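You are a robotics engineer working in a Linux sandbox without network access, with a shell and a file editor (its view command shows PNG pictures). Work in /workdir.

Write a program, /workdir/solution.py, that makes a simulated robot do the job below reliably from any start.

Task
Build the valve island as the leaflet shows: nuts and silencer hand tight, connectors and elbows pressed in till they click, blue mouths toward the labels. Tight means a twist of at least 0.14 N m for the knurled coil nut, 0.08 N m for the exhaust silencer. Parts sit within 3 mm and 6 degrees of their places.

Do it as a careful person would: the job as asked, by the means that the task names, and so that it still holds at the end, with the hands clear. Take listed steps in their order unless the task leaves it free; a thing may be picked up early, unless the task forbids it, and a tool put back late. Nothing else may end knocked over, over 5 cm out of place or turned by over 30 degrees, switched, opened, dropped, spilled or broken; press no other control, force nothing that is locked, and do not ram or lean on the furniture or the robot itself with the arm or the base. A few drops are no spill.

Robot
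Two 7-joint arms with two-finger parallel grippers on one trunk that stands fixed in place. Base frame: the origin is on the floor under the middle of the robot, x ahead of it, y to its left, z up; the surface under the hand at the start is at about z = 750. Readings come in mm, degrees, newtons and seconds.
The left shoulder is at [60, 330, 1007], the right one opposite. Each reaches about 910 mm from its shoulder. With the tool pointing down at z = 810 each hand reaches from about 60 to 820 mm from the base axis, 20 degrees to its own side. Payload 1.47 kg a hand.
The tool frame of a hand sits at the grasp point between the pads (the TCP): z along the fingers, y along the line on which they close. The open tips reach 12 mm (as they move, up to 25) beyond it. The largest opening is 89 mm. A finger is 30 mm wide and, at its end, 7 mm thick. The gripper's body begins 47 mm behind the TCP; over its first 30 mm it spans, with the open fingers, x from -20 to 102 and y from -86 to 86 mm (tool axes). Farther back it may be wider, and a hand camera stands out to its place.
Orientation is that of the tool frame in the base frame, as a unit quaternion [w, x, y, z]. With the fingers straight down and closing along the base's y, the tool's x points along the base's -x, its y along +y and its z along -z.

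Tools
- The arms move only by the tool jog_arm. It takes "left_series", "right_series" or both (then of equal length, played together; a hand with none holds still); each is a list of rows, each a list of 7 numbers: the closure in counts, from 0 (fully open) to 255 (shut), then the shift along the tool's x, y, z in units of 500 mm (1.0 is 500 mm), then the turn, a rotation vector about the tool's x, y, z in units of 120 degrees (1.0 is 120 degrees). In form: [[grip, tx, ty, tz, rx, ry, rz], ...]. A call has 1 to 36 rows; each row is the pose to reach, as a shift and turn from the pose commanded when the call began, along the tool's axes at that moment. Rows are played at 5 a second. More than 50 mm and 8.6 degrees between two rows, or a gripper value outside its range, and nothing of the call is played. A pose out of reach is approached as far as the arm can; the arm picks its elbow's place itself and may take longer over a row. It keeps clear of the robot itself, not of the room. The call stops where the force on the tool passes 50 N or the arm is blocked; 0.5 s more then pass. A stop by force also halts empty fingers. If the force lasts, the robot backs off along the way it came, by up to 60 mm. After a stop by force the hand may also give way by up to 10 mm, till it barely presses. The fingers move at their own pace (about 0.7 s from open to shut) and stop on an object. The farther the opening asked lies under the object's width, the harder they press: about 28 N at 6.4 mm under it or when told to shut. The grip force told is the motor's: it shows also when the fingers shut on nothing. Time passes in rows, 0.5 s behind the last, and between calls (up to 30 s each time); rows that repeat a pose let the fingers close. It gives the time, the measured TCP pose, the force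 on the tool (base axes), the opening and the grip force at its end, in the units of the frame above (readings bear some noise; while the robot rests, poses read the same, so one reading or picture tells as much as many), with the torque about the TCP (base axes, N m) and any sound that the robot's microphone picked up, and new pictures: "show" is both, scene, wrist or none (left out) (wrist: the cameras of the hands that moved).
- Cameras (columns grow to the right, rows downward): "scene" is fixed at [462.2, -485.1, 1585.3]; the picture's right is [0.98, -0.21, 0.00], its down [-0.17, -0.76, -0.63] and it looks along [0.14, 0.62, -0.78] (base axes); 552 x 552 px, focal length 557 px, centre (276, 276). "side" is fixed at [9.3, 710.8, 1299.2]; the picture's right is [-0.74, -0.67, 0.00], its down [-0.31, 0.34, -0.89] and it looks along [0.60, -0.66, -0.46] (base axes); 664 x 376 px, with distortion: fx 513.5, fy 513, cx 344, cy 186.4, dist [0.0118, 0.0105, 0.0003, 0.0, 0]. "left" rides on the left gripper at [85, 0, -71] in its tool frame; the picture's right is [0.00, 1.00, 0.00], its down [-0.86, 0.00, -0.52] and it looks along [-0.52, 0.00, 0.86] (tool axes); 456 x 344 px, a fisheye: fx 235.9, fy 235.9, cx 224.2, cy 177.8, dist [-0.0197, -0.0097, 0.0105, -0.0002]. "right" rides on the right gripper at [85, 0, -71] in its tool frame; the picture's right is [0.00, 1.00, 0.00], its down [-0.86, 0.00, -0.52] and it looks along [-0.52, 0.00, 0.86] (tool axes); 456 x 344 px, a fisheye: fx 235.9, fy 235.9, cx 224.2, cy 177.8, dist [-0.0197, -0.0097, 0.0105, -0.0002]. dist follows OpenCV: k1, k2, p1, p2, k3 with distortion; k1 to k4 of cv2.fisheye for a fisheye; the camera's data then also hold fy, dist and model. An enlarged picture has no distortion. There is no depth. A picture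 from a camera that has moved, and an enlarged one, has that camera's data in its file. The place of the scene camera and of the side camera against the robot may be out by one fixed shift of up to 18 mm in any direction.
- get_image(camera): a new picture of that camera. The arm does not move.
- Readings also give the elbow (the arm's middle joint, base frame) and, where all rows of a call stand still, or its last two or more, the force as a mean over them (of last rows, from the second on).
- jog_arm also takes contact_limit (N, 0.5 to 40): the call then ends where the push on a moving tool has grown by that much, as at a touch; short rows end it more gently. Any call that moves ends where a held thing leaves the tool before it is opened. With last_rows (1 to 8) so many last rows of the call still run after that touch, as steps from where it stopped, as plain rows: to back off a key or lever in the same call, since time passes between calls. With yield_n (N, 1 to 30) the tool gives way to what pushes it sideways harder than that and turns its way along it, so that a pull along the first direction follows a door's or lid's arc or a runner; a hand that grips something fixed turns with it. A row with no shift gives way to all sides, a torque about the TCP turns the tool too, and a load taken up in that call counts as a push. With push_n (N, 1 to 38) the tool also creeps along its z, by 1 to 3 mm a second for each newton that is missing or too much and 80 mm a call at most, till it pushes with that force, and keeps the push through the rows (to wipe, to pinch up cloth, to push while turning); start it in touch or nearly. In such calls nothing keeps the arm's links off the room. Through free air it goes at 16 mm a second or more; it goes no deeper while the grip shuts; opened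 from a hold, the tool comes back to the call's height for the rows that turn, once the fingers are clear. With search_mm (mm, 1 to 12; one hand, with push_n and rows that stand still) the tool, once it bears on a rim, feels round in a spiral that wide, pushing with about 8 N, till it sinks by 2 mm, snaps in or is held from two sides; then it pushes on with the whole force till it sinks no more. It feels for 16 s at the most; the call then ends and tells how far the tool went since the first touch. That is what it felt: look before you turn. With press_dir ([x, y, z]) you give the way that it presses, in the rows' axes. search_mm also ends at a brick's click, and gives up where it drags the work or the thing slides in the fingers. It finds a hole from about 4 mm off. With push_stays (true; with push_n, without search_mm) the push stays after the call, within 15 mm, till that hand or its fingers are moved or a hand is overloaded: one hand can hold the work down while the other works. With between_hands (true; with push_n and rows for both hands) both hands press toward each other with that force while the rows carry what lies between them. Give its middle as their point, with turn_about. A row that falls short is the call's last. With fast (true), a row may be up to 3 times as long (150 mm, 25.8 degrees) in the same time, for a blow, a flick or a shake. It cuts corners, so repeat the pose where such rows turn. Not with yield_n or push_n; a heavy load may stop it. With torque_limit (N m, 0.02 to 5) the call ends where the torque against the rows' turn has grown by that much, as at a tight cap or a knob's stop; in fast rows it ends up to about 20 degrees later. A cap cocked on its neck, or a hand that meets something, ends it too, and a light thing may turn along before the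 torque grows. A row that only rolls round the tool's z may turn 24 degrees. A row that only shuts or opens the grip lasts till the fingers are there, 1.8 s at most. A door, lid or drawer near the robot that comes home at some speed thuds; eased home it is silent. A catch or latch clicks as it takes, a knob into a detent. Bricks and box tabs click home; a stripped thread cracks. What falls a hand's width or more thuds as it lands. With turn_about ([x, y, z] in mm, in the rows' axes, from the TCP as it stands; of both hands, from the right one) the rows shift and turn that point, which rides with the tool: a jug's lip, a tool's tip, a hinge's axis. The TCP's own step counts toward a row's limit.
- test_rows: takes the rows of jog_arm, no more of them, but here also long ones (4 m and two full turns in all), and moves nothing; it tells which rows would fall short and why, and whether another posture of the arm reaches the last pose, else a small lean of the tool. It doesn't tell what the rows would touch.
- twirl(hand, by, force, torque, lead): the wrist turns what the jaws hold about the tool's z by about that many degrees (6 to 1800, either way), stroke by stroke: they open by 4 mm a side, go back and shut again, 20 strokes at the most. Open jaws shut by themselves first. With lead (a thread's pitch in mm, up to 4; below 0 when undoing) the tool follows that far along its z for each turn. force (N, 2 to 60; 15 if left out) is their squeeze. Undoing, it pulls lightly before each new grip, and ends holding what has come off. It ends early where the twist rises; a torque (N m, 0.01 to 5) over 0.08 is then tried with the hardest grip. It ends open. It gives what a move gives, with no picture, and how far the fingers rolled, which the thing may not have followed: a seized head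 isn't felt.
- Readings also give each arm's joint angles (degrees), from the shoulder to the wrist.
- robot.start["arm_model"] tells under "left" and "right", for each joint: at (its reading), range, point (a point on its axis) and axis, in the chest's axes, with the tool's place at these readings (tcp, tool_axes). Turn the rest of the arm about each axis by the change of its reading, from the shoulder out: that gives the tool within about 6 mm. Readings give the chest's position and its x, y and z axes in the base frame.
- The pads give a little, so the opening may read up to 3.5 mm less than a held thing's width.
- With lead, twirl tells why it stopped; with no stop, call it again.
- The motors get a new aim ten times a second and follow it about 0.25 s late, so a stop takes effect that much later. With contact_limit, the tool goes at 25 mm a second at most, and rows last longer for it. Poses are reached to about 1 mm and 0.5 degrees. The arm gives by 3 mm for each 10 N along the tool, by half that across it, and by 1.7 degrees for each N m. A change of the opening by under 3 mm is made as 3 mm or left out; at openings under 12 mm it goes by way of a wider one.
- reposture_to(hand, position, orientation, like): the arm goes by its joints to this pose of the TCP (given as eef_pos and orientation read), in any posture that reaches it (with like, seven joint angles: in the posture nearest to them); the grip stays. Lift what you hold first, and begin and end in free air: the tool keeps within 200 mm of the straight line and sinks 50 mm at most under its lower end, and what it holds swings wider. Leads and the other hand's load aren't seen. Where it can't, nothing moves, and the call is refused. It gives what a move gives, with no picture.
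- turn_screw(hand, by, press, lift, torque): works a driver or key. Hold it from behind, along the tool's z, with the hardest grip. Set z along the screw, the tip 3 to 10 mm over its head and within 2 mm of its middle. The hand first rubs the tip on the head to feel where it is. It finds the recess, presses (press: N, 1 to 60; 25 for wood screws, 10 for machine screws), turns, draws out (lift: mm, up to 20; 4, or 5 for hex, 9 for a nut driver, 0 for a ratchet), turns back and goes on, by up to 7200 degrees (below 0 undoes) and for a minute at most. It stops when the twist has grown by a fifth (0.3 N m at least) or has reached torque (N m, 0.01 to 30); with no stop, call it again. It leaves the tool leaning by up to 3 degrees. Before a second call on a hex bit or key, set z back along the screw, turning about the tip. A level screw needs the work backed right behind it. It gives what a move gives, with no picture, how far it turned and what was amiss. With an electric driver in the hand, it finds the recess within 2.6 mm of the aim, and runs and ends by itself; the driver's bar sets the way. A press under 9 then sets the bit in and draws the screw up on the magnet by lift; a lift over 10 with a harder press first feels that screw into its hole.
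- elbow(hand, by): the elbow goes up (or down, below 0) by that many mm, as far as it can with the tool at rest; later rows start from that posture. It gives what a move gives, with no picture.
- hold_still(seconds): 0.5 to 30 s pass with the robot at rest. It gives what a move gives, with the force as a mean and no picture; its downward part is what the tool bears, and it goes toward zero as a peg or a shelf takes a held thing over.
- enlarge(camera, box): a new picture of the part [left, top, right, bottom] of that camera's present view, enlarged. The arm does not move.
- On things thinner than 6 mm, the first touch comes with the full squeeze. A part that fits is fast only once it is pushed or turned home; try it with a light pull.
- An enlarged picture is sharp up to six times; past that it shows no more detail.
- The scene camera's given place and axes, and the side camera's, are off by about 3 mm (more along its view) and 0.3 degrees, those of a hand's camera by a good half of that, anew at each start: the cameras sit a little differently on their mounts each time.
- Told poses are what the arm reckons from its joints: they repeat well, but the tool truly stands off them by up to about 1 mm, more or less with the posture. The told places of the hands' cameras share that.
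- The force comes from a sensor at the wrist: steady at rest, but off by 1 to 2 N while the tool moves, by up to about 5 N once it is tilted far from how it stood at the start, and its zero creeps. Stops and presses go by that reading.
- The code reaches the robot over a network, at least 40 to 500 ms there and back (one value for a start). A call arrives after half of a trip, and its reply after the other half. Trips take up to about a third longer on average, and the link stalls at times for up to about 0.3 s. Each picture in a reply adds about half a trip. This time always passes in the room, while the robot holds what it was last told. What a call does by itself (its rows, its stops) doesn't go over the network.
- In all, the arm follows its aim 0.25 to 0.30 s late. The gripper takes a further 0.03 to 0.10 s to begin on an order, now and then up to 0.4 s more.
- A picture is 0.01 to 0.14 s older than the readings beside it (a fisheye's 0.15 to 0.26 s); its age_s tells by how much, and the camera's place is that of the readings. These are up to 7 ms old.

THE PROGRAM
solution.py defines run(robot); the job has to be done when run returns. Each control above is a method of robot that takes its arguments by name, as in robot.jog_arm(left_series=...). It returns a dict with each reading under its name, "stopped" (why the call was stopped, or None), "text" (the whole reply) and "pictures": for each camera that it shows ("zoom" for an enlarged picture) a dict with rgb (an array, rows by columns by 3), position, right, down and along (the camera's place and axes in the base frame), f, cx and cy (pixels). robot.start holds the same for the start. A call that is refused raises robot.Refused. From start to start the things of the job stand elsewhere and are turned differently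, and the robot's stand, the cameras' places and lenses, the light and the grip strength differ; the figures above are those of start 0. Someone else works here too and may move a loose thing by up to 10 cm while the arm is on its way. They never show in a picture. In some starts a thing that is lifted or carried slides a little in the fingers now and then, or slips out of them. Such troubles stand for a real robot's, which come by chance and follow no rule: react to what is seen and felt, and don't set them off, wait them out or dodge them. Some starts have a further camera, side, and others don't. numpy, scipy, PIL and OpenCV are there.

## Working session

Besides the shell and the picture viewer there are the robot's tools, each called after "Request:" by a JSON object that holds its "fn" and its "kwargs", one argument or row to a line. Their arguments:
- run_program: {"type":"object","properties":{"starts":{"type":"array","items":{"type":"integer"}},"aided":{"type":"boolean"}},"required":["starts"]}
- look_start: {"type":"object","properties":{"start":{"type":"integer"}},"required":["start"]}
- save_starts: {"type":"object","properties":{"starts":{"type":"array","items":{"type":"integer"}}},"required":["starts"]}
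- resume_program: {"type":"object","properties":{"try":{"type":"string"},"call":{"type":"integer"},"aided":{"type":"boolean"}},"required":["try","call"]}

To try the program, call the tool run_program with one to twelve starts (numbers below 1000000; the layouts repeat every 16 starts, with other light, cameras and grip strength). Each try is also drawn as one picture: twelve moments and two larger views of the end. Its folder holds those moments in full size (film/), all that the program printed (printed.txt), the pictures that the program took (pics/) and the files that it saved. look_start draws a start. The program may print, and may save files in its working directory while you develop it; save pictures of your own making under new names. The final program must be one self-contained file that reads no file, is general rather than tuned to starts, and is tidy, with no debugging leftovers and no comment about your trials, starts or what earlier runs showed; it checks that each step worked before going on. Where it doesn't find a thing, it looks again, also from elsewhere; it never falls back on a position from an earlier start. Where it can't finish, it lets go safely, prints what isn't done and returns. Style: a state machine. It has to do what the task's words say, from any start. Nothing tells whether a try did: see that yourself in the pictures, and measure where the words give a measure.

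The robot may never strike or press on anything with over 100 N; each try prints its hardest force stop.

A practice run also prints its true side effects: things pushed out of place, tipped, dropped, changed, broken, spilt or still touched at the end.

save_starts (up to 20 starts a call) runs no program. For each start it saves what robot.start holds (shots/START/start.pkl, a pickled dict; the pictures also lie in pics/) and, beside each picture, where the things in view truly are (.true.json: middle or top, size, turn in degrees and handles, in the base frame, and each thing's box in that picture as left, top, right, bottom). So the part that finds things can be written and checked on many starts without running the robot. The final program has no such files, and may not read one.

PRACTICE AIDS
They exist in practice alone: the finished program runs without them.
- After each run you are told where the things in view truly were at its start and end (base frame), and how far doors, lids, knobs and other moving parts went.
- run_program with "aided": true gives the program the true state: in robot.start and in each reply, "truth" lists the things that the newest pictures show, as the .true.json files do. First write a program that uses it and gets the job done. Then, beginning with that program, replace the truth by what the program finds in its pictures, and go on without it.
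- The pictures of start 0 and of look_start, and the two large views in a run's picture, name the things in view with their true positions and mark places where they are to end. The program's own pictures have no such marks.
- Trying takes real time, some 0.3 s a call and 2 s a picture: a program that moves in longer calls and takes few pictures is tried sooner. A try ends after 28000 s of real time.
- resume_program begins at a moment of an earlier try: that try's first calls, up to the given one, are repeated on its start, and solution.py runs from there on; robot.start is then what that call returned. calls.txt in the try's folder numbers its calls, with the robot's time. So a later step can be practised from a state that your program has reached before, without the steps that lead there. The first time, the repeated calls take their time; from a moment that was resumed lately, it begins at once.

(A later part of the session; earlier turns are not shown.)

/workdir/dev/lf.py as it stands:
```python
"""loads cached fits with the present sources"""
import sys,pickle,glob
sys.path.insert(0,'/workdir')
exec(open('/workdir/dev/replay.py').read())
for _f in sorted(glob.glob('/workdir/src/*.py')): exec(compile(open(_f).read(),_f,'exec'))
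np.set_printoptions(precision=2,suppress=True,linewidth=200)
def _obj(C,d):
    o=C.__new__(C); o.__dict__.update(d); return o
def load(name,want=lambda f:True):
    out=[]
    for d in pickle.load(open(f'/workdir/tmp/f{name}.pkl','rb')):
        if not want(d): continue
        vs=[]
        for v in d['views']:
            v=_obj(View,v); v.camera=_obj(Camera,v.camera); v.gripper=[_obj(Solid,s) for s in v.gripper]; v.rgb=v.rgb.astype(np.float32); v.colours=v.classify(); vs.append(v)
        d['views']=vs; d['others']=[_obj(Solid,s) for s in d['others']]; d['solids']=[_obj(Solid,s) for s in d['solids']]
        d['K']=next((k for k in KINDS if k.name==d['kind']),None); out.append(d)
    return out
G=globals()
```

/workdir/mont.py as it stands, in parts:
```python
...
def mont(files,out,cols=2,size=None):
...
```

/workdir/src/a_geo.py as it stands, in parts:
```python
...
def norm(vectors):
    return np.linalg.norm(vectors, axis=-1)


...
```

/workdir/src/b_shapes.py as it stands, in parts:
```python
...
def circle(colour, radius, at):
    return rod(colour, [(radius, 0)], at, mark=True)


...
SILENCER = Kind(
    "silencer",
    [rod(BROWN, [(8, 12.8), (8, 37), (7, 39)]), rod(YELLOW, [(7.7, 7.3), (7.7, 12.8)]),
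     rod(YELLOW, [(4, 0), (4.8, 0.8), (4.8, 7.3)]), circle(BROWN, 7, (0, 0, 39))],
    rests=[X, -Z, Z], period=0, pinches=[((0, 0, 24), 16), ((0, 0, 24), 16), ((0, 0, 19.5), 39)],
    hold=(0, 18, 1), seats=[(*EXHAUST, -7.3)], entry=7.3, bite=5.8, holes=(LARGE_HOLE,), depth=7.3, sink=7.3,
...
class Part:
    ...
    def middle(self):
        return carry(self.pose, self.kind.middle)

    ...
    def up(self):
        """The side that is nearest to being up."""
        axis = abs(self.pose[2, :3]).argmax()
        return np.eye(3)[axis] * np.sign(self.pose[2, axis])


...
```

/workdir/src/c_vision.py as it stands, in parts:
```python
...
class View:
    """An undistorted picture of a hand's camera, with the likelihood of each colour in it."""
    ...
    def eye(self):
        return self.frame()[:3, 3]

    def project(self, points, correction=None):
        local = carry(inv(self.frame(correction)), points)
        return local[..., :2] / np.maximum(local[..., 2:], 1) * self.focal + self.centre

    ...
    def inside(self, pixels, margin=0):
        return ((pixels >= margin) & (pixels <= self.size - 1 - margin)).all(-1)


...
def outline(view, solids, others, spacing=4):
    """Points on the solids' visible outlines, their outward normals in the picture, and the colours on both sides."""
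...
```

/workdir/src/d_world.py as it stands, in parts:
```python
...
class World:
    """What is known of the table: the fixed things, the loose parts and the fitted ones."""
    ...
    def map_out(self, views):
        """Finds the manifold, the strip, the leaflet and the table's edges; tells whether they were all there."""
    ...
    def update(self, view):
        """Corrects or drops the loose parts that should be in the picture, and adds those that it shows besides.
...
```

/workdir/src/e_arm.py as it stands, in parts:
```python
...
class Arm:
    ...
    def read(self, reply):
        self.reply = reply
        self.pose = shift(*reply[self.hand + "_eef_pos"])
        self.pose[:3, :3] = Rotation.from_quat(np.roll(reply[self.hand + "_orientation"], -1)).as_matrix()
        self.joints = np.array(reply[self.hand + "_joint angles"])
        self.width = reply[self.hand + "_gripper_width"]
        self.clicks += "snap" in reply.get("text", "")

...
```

View /workdir/tmp/m.png

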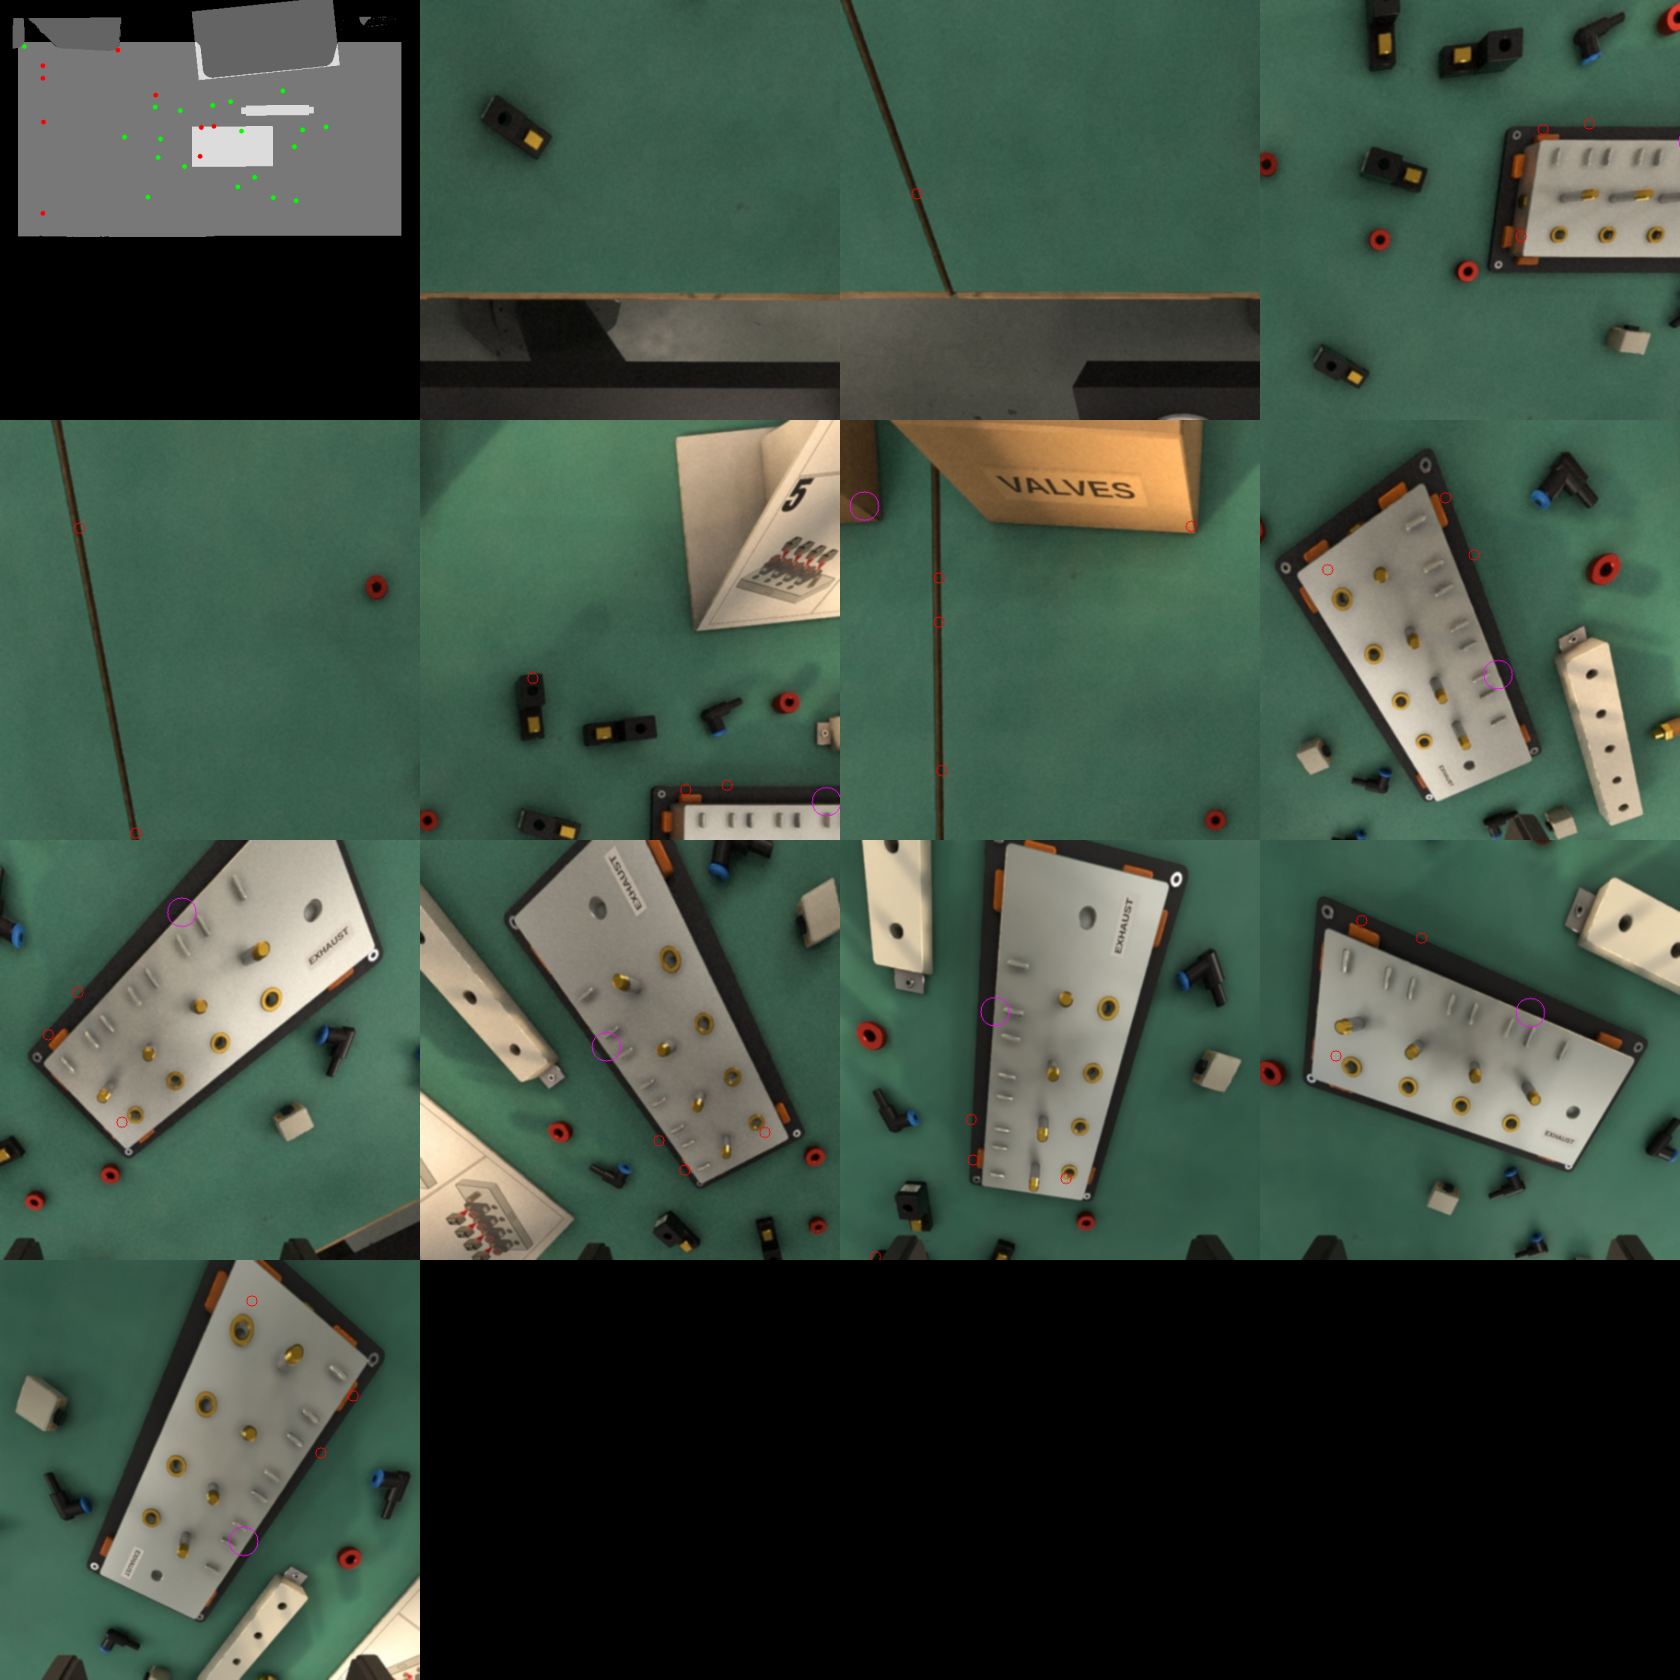

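```bash
cd /workdir && cat > tmp/t19.py <<'E'
exec(open('/workdir/dev/lf.py').read())
cv2.setNumThreads(1)
import time
class Cam:
    def __init__(s): s.table=np.array([-.46,-.14,4.7],'f4'); s.correction=np.eye(4)
def views(s):
    D=pickle.load(open(f'/workdir/runs/025_start{s}/data.pkl','rb')); cams={'left':Cam(),'right':Cam()}
    V=[View(d['pic'],d['tool'],88.9,cams[d['hand']]) for d in D]
    for v,d in zip(V,D): v.name=d['hand']+d['name']; v.truth=d['truth']
    return V
jd=World.judge
def judge(s,part,views,known):
    r=jd(s,part,views,known); part.edges=r[1]; return r
World.judge=judge
if __name__=='__main__':
  for s in map(int,sys.argv[1:]):
    V=views(s); S=[v for v in V if 's' in v.name[-3:]]; w=World(); t0=time.time(); ok=w.map_out(S)
    R=[r for v in S for r in w.update(v)]
    T={}
    for v in V:
        for t in v.truth: T[t['name']]=t
    bad=[]; e={}
    for p in w.loose:
        c=[t for t in T.values() if p.kind.name in t['name'].split()[-1] and norm(np.array(t['centre'])-p.middle)<14]
        if not c and p.kind is not SILENCER: bad.append((p.kind.name,p.middle.round().tolist(),round(p.edges,2)))
        e.setdefault(p.kind.name,[]).append(round(p.edges,2))
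    print(s,ok,len(w.loose),len(T),'%.0fs'%(time.time()-t0),{k:(len(v),min(v)) for k,v in e.items()},'bad',bad,'riddles',[r[:2].round().astype(int).tolist() for r in R],flush=True)
E
python3 tmp/t19.py 0 2 4 5 7 8 > tmp/a.txt & python3 tmp/t19.py 9 10 11 12 13 14 > tmp/b.txt; wait; cat tmp/a.txt tmp/b.txt
```

```text
0 True 17 4 19s {'connector': (4, 0.76), 'coil': (4, 0.84), 'elbow': (4, 0.78), 'silencer': (1, 0.79), 'nut': (4, 0.9)} bad [('connector', [457.0, 105.0, 761.0], 0.9), ('coil', [428.0, 275.0, 765.0], 0.84), ('connector', [588.0, -65.0, 761.0], 0.79), ('elbow', [597.0, -200.0, 757.0], 0.78), ('coil', [672.0, 464.0, 765.0], 0.84), ('nut', [571.0, 402.0, 756.0], 0.98), ('nut', [509.0, 287.0, 756.0], 0.9), ('nut', [710.0, 365.0, 756.0], 0.92), ('coil', [722.0, 268.0, 765.0], 0.84), ('connector', [811.0, -163.0, 761.0], 0.88), ('elbow', [522.0, -215.0, 757.0], 0.88), ('elbow', [799.0, 128.0, 757.0], 0.91)] riddles [[356, -511], [555, -511], [578, -511], [546, -9], [552, 14], [569, -2], [670, 23], [712, 70]]
2 True 17 4 21s {'coil': (4, 0.74), 'elbow': (4, 0.8), 'nut': (4, 0.86), 'connector': (4, 0.74), 'silencer': (1, 0.68)} bad [('coil', [275.0, 147.0, 765.0], 0.81), ('elbow', [384.0, -214.0, 757.0], 0.81), ('nut', [470.0, -143.0, 756.0], 0.9), ('nut', [362.0, 53.0, 756.0], 0.87), ('nut', [396.0, 174.0, 756.0], 0.98), ('coil', [442.0, 254.0, 765.0], 0.85), ('connector', [676.0, -1.0, 761.0], 0.98), ('elbow', [665.0, 221.0, 757.0], 0.8), ('coil', [616.0, 290.0, 765.0], 0.78), ('connector', [252.0, -146.0, 761.0], 0.82), ('connector', [546.0, -300.0, 761.0], 0.9), ('elbow', [620.0, -336.0, 757.0], 0.89)] riddles [[465, -23], [465, 9], [465, 53], [465, 97], [474, 136], [904, -398], [918, -392], [831, 407], [271, -606], [464, 76], [460, -63], [464, 115], [463, 138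], [451, -606], [902, -403]]
4 True 17 4 21s {'connector': (4, 0.86), 'elbow': (4, 0.78), 'coil': (4, 0.79), 'nut': (4, 0.87), 'silencer': (1, 0.82)} bad [('connector', [410.0, 161.0, 761.0], 0.91), ('coil', [341.0, 289.0, 765.0], 0.79), ('coil', [481.0, 315.0, 765.0], 0.8), ('connector', [703.0, 27.0, 761.0], 0.86), ('nut', [584.0, -76.0, 756.0], 0.88), ('nut', [689.0, -97.0, 756.0], 0.95), ('nut', [627.0, 188.0, 756.0], 0.92), ('coil', [600.0, 397.0, 765.0], 0.8), ('elbow', [617.0, 298.0, 757.0], 0.9), ('elbow', [701.0, -188.0, 757.0], 0.85), ('connector', [461.0, -153.0, 761.0], 0.97), ('elbow', [555.0, -279.0, 757.0], 0.93)] riddles [[464, 43], [592, -62], [831, 457], [465, -1], [465, 51], [465, 99], [469, 160], [381, -560], [419, -560], [598, -560]]
5 True 17 4 19s {'connector': (4, 0.77), 'coil': (4, 0.8), 'nut': (4, 0.71), 'elbow': (4, 0.78), 'silencer': (1, 0.68)} bad [('connector', [423.0, -180.0, 761.0], 0.9), ('coil', [391.0, 161.0, 765.0], 0.86), ('nut', [406.0, 63.0, 756.0], 0.81), ('coil', [495.0, 251.0, 765.0], 0.85), ('nut', [514.0, -166.0, 756.0], 0.87), ('coil', [658.0, 241.0, 765.0], 0.84), ('elbow', [671.0, 72.0, 757.0], 0.86), ('nut', [538.0, 330.0, 756.0], 0.71), ('connector', [476.0, -330.0, 761.0], 0.77), ('elbow', [388.0, -247.0, 757.0], 0.82), ('elbow', [655.0, -339.0, 757.0], 0.78), ('connector', [561.0, -200.0, 761.0], 0.94)] riddles [[464, 83], [830, 409], [477, -610], [903, -412]]
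7 True 17 4 21s {'coil': (4, 0.72), 'nut': (4, 0.92), 'elbow': (4, 0.79), 'silencer': (1, 0.9), 'connector': (4, 0.79)} bad [('coil', [471.0, 240.0, 765.0], 0.83), ('coil', [436.0, 137.0, 765.0], 0.72), ('nut', [429.0, -13.0, 756.0], 0.92), ('coil', [581.0, 235.0, 765.0], 0.8), ('elbow', [639.0, 83.0, 757.0], 0.79), ('connector', [728.0, -269.0, 763.0], 0.79), ('nut', [534.0, 284.0, 756.0], 0.92), ('elbow', [758.0, -129.0, 757.0], 0.88), ('nut', [759.0, 57.0, 756.0], 0.97), ('connector', [449.0, -288.0, 761.0], 0.99), ('connector', [686.0, -390.0, 761.0], 0.85), ('elbow', [542.0, -268.0, 757.0], 0.84)] riddles [[278, 610], [513, 89], [543, 88], [572, 88], [433, 609], [569, 89], [606, 87], [884, 364], [738, -272], [734, -269], [882, 359]]
8 True 17 4 21s {'coil': (4, 0.8), 'connector': (4, 0.89), 'nut': (4, 0.69), 'elbow': (4, 0.77), 'silencer': (1, 0.94)} bad [('coil', [356.0, -29.0, 765.0], 0.83), ('connector', [356.0, -211.0, 761.0], 0.9), ('nut', [434.0, 87.0, 756.0], 0.98), ('connector', [676.0, -99.0, 761.0], 0.89), ('coil', [495.0, 203.0, 765.0], 0.85), ('nut', [602.0, 95.0, 756.0], 0.98), ('elbow', [669.0, -32.0, 757.0], 0.85), ('elbow', [679.0, -271.0, 757.0], 0.77), ('coil', [665.0, 251.0, 765.0], 0.8), ('nut', [379.0, -108.0, 760.0], 0.69), ('connector', [530.0, -442.0, 761.0], 0.91), ('elbow', [533.0, -301.0, 757.0], 0.89)] riddles [[286, 558], [373, 556], [546, 35], [841, 628], [831, 309], [858, 617], [401, 242], [466, 9], [370, -45], [675, 209], [904, -505], [566, 33], [564, -31]]
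9 True 17 4 17s {'connector': (4, 0.73), 'coil': (4, 0.83), 'nut': (4, 0.71), 'elbow': (4, 0.6), 'silencer': (1, 0.83)} bad [('connector', [421.0, -5.0, 761.0], 0.78), ('connector', [480.0, -288.0, 761.0], 0.73), ('coil', [478.0, 213.0, 765.0], 0.84), ('nut', [430.0, -238.0, 756.0], 0.97), ('elbow', [480.0, -152.0, 757.0], 0.6), ('coil', [692.0, -7.0, 765.0], 0.83), ('coil', [686.0, 69.0, 765.0], 0.87), ('nut', [739.0, -54.0, 756.0], 0.92), ('elbow', [361.0, -258.0, 757.0], 0.86), ('connector', [622.0, -264.0, 761.0], 0.84), ('nut', [560.0, -293.0, 756.0], 0.71), ('elbow', [752.0, -339.0, 757.0], 0.85)] riddles [[354, 556], [561, 39]]
10 True 17 4 21s {'connector': (4, 0.82), 'coil': (4, 0.71), 'nut': (4, 0.71), 'elbow': (4, 0.79), 'silencer': (1, 0.71)} bad [('connector', [401.0, -175.0, 761.0], 0.95), ('coil', [373.0, 92.0, 765.0], 0.77), ('nut', [454.0, -41.0, 756.0], 0.98), ('nut', [435.0, 66.0, 756.0], 0.98), ('elbow', [474.0, -270.0, 757.0], 0.85), ('coil', [612.0, 239.0, 765.0], 0.85), ('nut', [654.0, 182.0, 756.0], 0.71), ('connector', [749.0, -65.0, 761.0], 0.91), ('elbow', [462.0, -126.0, 757.0], 0.82), ('coil', [392.0, -24.0, 765.0], 0.71), ('connector', [499.0, -189.0, 761.0], 0.82), ('elbow', [741.0, 40.0, 757.0], 0.83)] riddles [[295, 600], [513, -128], [659, -186], [455, 600], [950, -451]]
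11 True 18 4 20s {'coil': (4, 0.4), 'connector': (4, 0.82), 'elbow': (5, 0.79), 'nut': (4, 0.92), 'silencer': (1, 0.7)} bad [('connector', [474.0, -96.0, 761.0], 0.82), ('elbow', [441.0, -214.0, 757.0], 0.87), ('coil', [640.0, 161.0, 765.0], 0.84), ('nut', [547.0, 81.0, 756.0], 0.93), ('coil', [731.0, 104.0, 765.0], 0.4), ('nut', [643.0, 285.0, 756.0], 0.98), ('coil', [755.0, 179.0, 765.0], 0.83), ('elbow', [749.0, -15.0, 757.0], 0.79), ('nut', [761.0, -73.0, 756.0], 0.93), ('connector', [668.0, -311.0, 761.0], 0.86), ('connector', [678.0, -390.0, 761.0], 0.94), ('elbow', [612.0, -283.0, 757.0], 0.8), ('elbow', [731.0, 63.0, 764.0], 0.85)] riddles [[658, -186], [662, -147], [742, 62], [573, 555], [594, 556], [931, 308], [938, 624], [937, 294]]
12 True 17 4 18s {'connector': (4, 0.77), 'coil': (4, 0.73), 'nut': (4, 0.83), 'elbow': (4, 0.82), 'silencer': (1, 0.76)} bad [('coil', [431.0, 374.0, 765.0], 0.73), ('connector', [538.0, -88.0, 761.0], 0.77), ('connector', [640.0, -73.0, 761.0], 0.82), ('connector', [617.0, -207.0, 761.0], 0.77), ('nut', [512.0, -22.0, 756.0], 0.92), ('elbow', [505.0, 246.0, 757.0], 0.88), ('elbow', [501.0, 85.0, 757.0], 0.89), ('elbow', [678.0, -140.0, 757.0], 0.82), ('nut', [721.0, 132.0, 756.0], 0.96), ('coil', [714.0, 408.0, 765.0], 0.9), ('coil', [579.0, 329.0, 765.0], 0.79), ('nut', [768.0, 242.0, 756.0], 0.87)] riddles [[377, -508], [564, 212], [594, 12], [594, -511], [552, 13], [667, 26]]
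13 True 17 4 21s {'connector': (4, 0.74), 'coil': (4, 0.71), 'elbow': (4, 0.84), 'silencer': (1, 0.76), 'nut': (4, 0.81)} bad [('connector', [360.0, -85.0, 761.0], 0.87), ('coil', [407.0, 149.0, 765.0], 0.71), ('elbow', [361.0, -12.0, 757.0], 0.85), ('elbow', [495.0, -216.0, 757.0], 0.84), ('coil', [453.0, 308.0, 765.0], 0.81), ('connector', [562.0, -171.0, 761.0], 0.76), ('connector', [626.0, 123.0, 761.0], 0.74), ('nut', [546.0, 211.0, 756.0], 0.97), ('nut', [674.0, -133.0, 756.0], 0.87), ('elbow', [700.0, -48.0, 757.0], 0.86), ('coil', [640.0, 330.0, 765.0], 0.79), ('nut', [564.0, -306.0, 756.0], 0.81)] riddles [[466, -6], [466, 38], [471, 118], [835, 404], [467, 4], [471, 125], [696, 255], [701, 206], [710, 247], [909, -409]]
14 True 17 4 22s {'connector': (4, 0.79), 'nut': (4, 0.87), 'coil': (4, 0.82), 'elbow': (4, 0.56), 'silencer': (1, 0.89)} bad [('nut', [370.0, 146.0, 756.0], 0.92), ('elbow', [369.0, 38.0, 757.0], 0.88), ('elbow', [456.0, -231.0, 757.0], 0.85), ('connector', [674.0, -124.0, 761.0], 0.87), ('connector', [670.0, -65.0, 761.0], 0.8), ('coil', [512.0, 247.0, 765.0], 0.94), ('coil', [620.0, 205.0, 765.0], 0.83), ('nut', [675.0, 99.0, 756.0], 0.93), ('elbow', [725.0, -197.0, 757.0], 0.87), ('nut', [561.0, 325.0, 756.0], 0.87), ('coil', [731.0, -7.0, 765.0], 0.82), ('connector', [542.0, -230.0, 761.0], 0.97)] riddles [[464, 33], [468, 64], [272, 605], [485, 53], [466, 96], [463, 1], [464, 43], [907, -457]]
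```

```bash
cd /workdir && cat > tmp/t20.py <<'E'
exec(open('/workdir/tmp/t19.py').read().split("if __name__")[0])
ims=[]
for s,c in ((11,[735,90,765]),(7,[728,-269,763]),(8,[379,-108,760]),(14,[369,38,757])):
    c=np.array(c,float)
    V=views(s); S=[v for v in V if 's' in v.name[-3:]]; w=World(); ok=w.map_out(S)
    for v in S:
        w.update(v)
        if v.inside(v.project(c),0):
            near=[p for p in w.loose if norm(p.middle-c)<50]
            print(s,v.name,[(p.kind.name,p.middle.round().tolist(),p.up.tolist(),round(p.edges,2)) for p in near])
            a=cv2.resize(np.uint8(np.clip((v.rgb/255)**.6*255,0,255))[...,::-1],None,fx=3,fy=3,interpolation=cv2.INTER_CUBIC)
            for p in near:
                for q in v.project(outline(v,p.solids,[],2)[0]): cv2.circle(a,tuple(((q+.5)*3).astype(int).tolist()),1,(255,0,255),-1)
            ims.append(cv2.getRectSubPix(a,(330,330),tuple(map(float,v.project(c)*3))))
mont(ims,'/workdir/tmp/m.png',5,330)
E
python3 tmp/t20.py
```

```text
11 lefts1a [('coil', [730.0, 103.0, 765.0], [0.0, 0.0, 1.0], 0.4)]
11 lefts2a [('coil', [732.0, 105.0, 765.0], [0.0, 0.0, 1.0], 0.4)]
11 rights1b [('coil', [732.0, 105.0, 765.0], [0.0, 0.0, 1.0], 0.4)]
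11 rights2b [('coil', [731.0, 104.0, 765.0], [0.0, 0.0, 1.0], 0.4), ('elbow', [731.0, 63.0, 764.0], [0.0, 1.0, 0.0], 0.85)]
7 lefts1a [('connector', [726.0, -267.0, 763.0], [0.0, 0.0, 1.0], 0.79)]
7 rights1a [('connector', [728.0, -269.0, 763.0], [0.0, 0.0, 1.0], 0.79)]
7 rights1b [('connector', [729.0, -268.0, 763.0], [0.0, 0.0, 1.0], 0.79)]
7 rights2a [('connector', [730.0, -269.0, 763.0], [0.0, 0.0, 1.0], 0.79)]
7 rights2b [('connector', [728.0, -269.0, 763.0], [0.0, 0.0, 1.0], 0.79)]
8 lefts0a [('nut', [374.0, -98.0, 756.0], [0.0, 0.0, 1.0], 0.97)]
8 rights0b [('nut', [375.0, -108.0, 760.0], [1.0, 0.0, 0.0], 0.69)]
8 rights1b [('nut', [379.0, -108.0, 760.0], [1.0, 0.0, 0.0], 0.69)]
14 lefts0a [('elbow', [367.0, 40.0, 757.0], [1.0, 0.0, 0.0], 0.88)]
14 lefts1a [('elbow', [368.0, 39.0, 757.0], [1.0, 0.0, 0.0], 0.88)]
14 rights0b [('elbow', [368.0, 39.0, 757.0], [1.0, 0.0, 0.0], 0.88)]
14 rights1b [('elbow', [369.0, 38.0, 757.0], [1.0, 0.0, 0.0], 0.88)]
```

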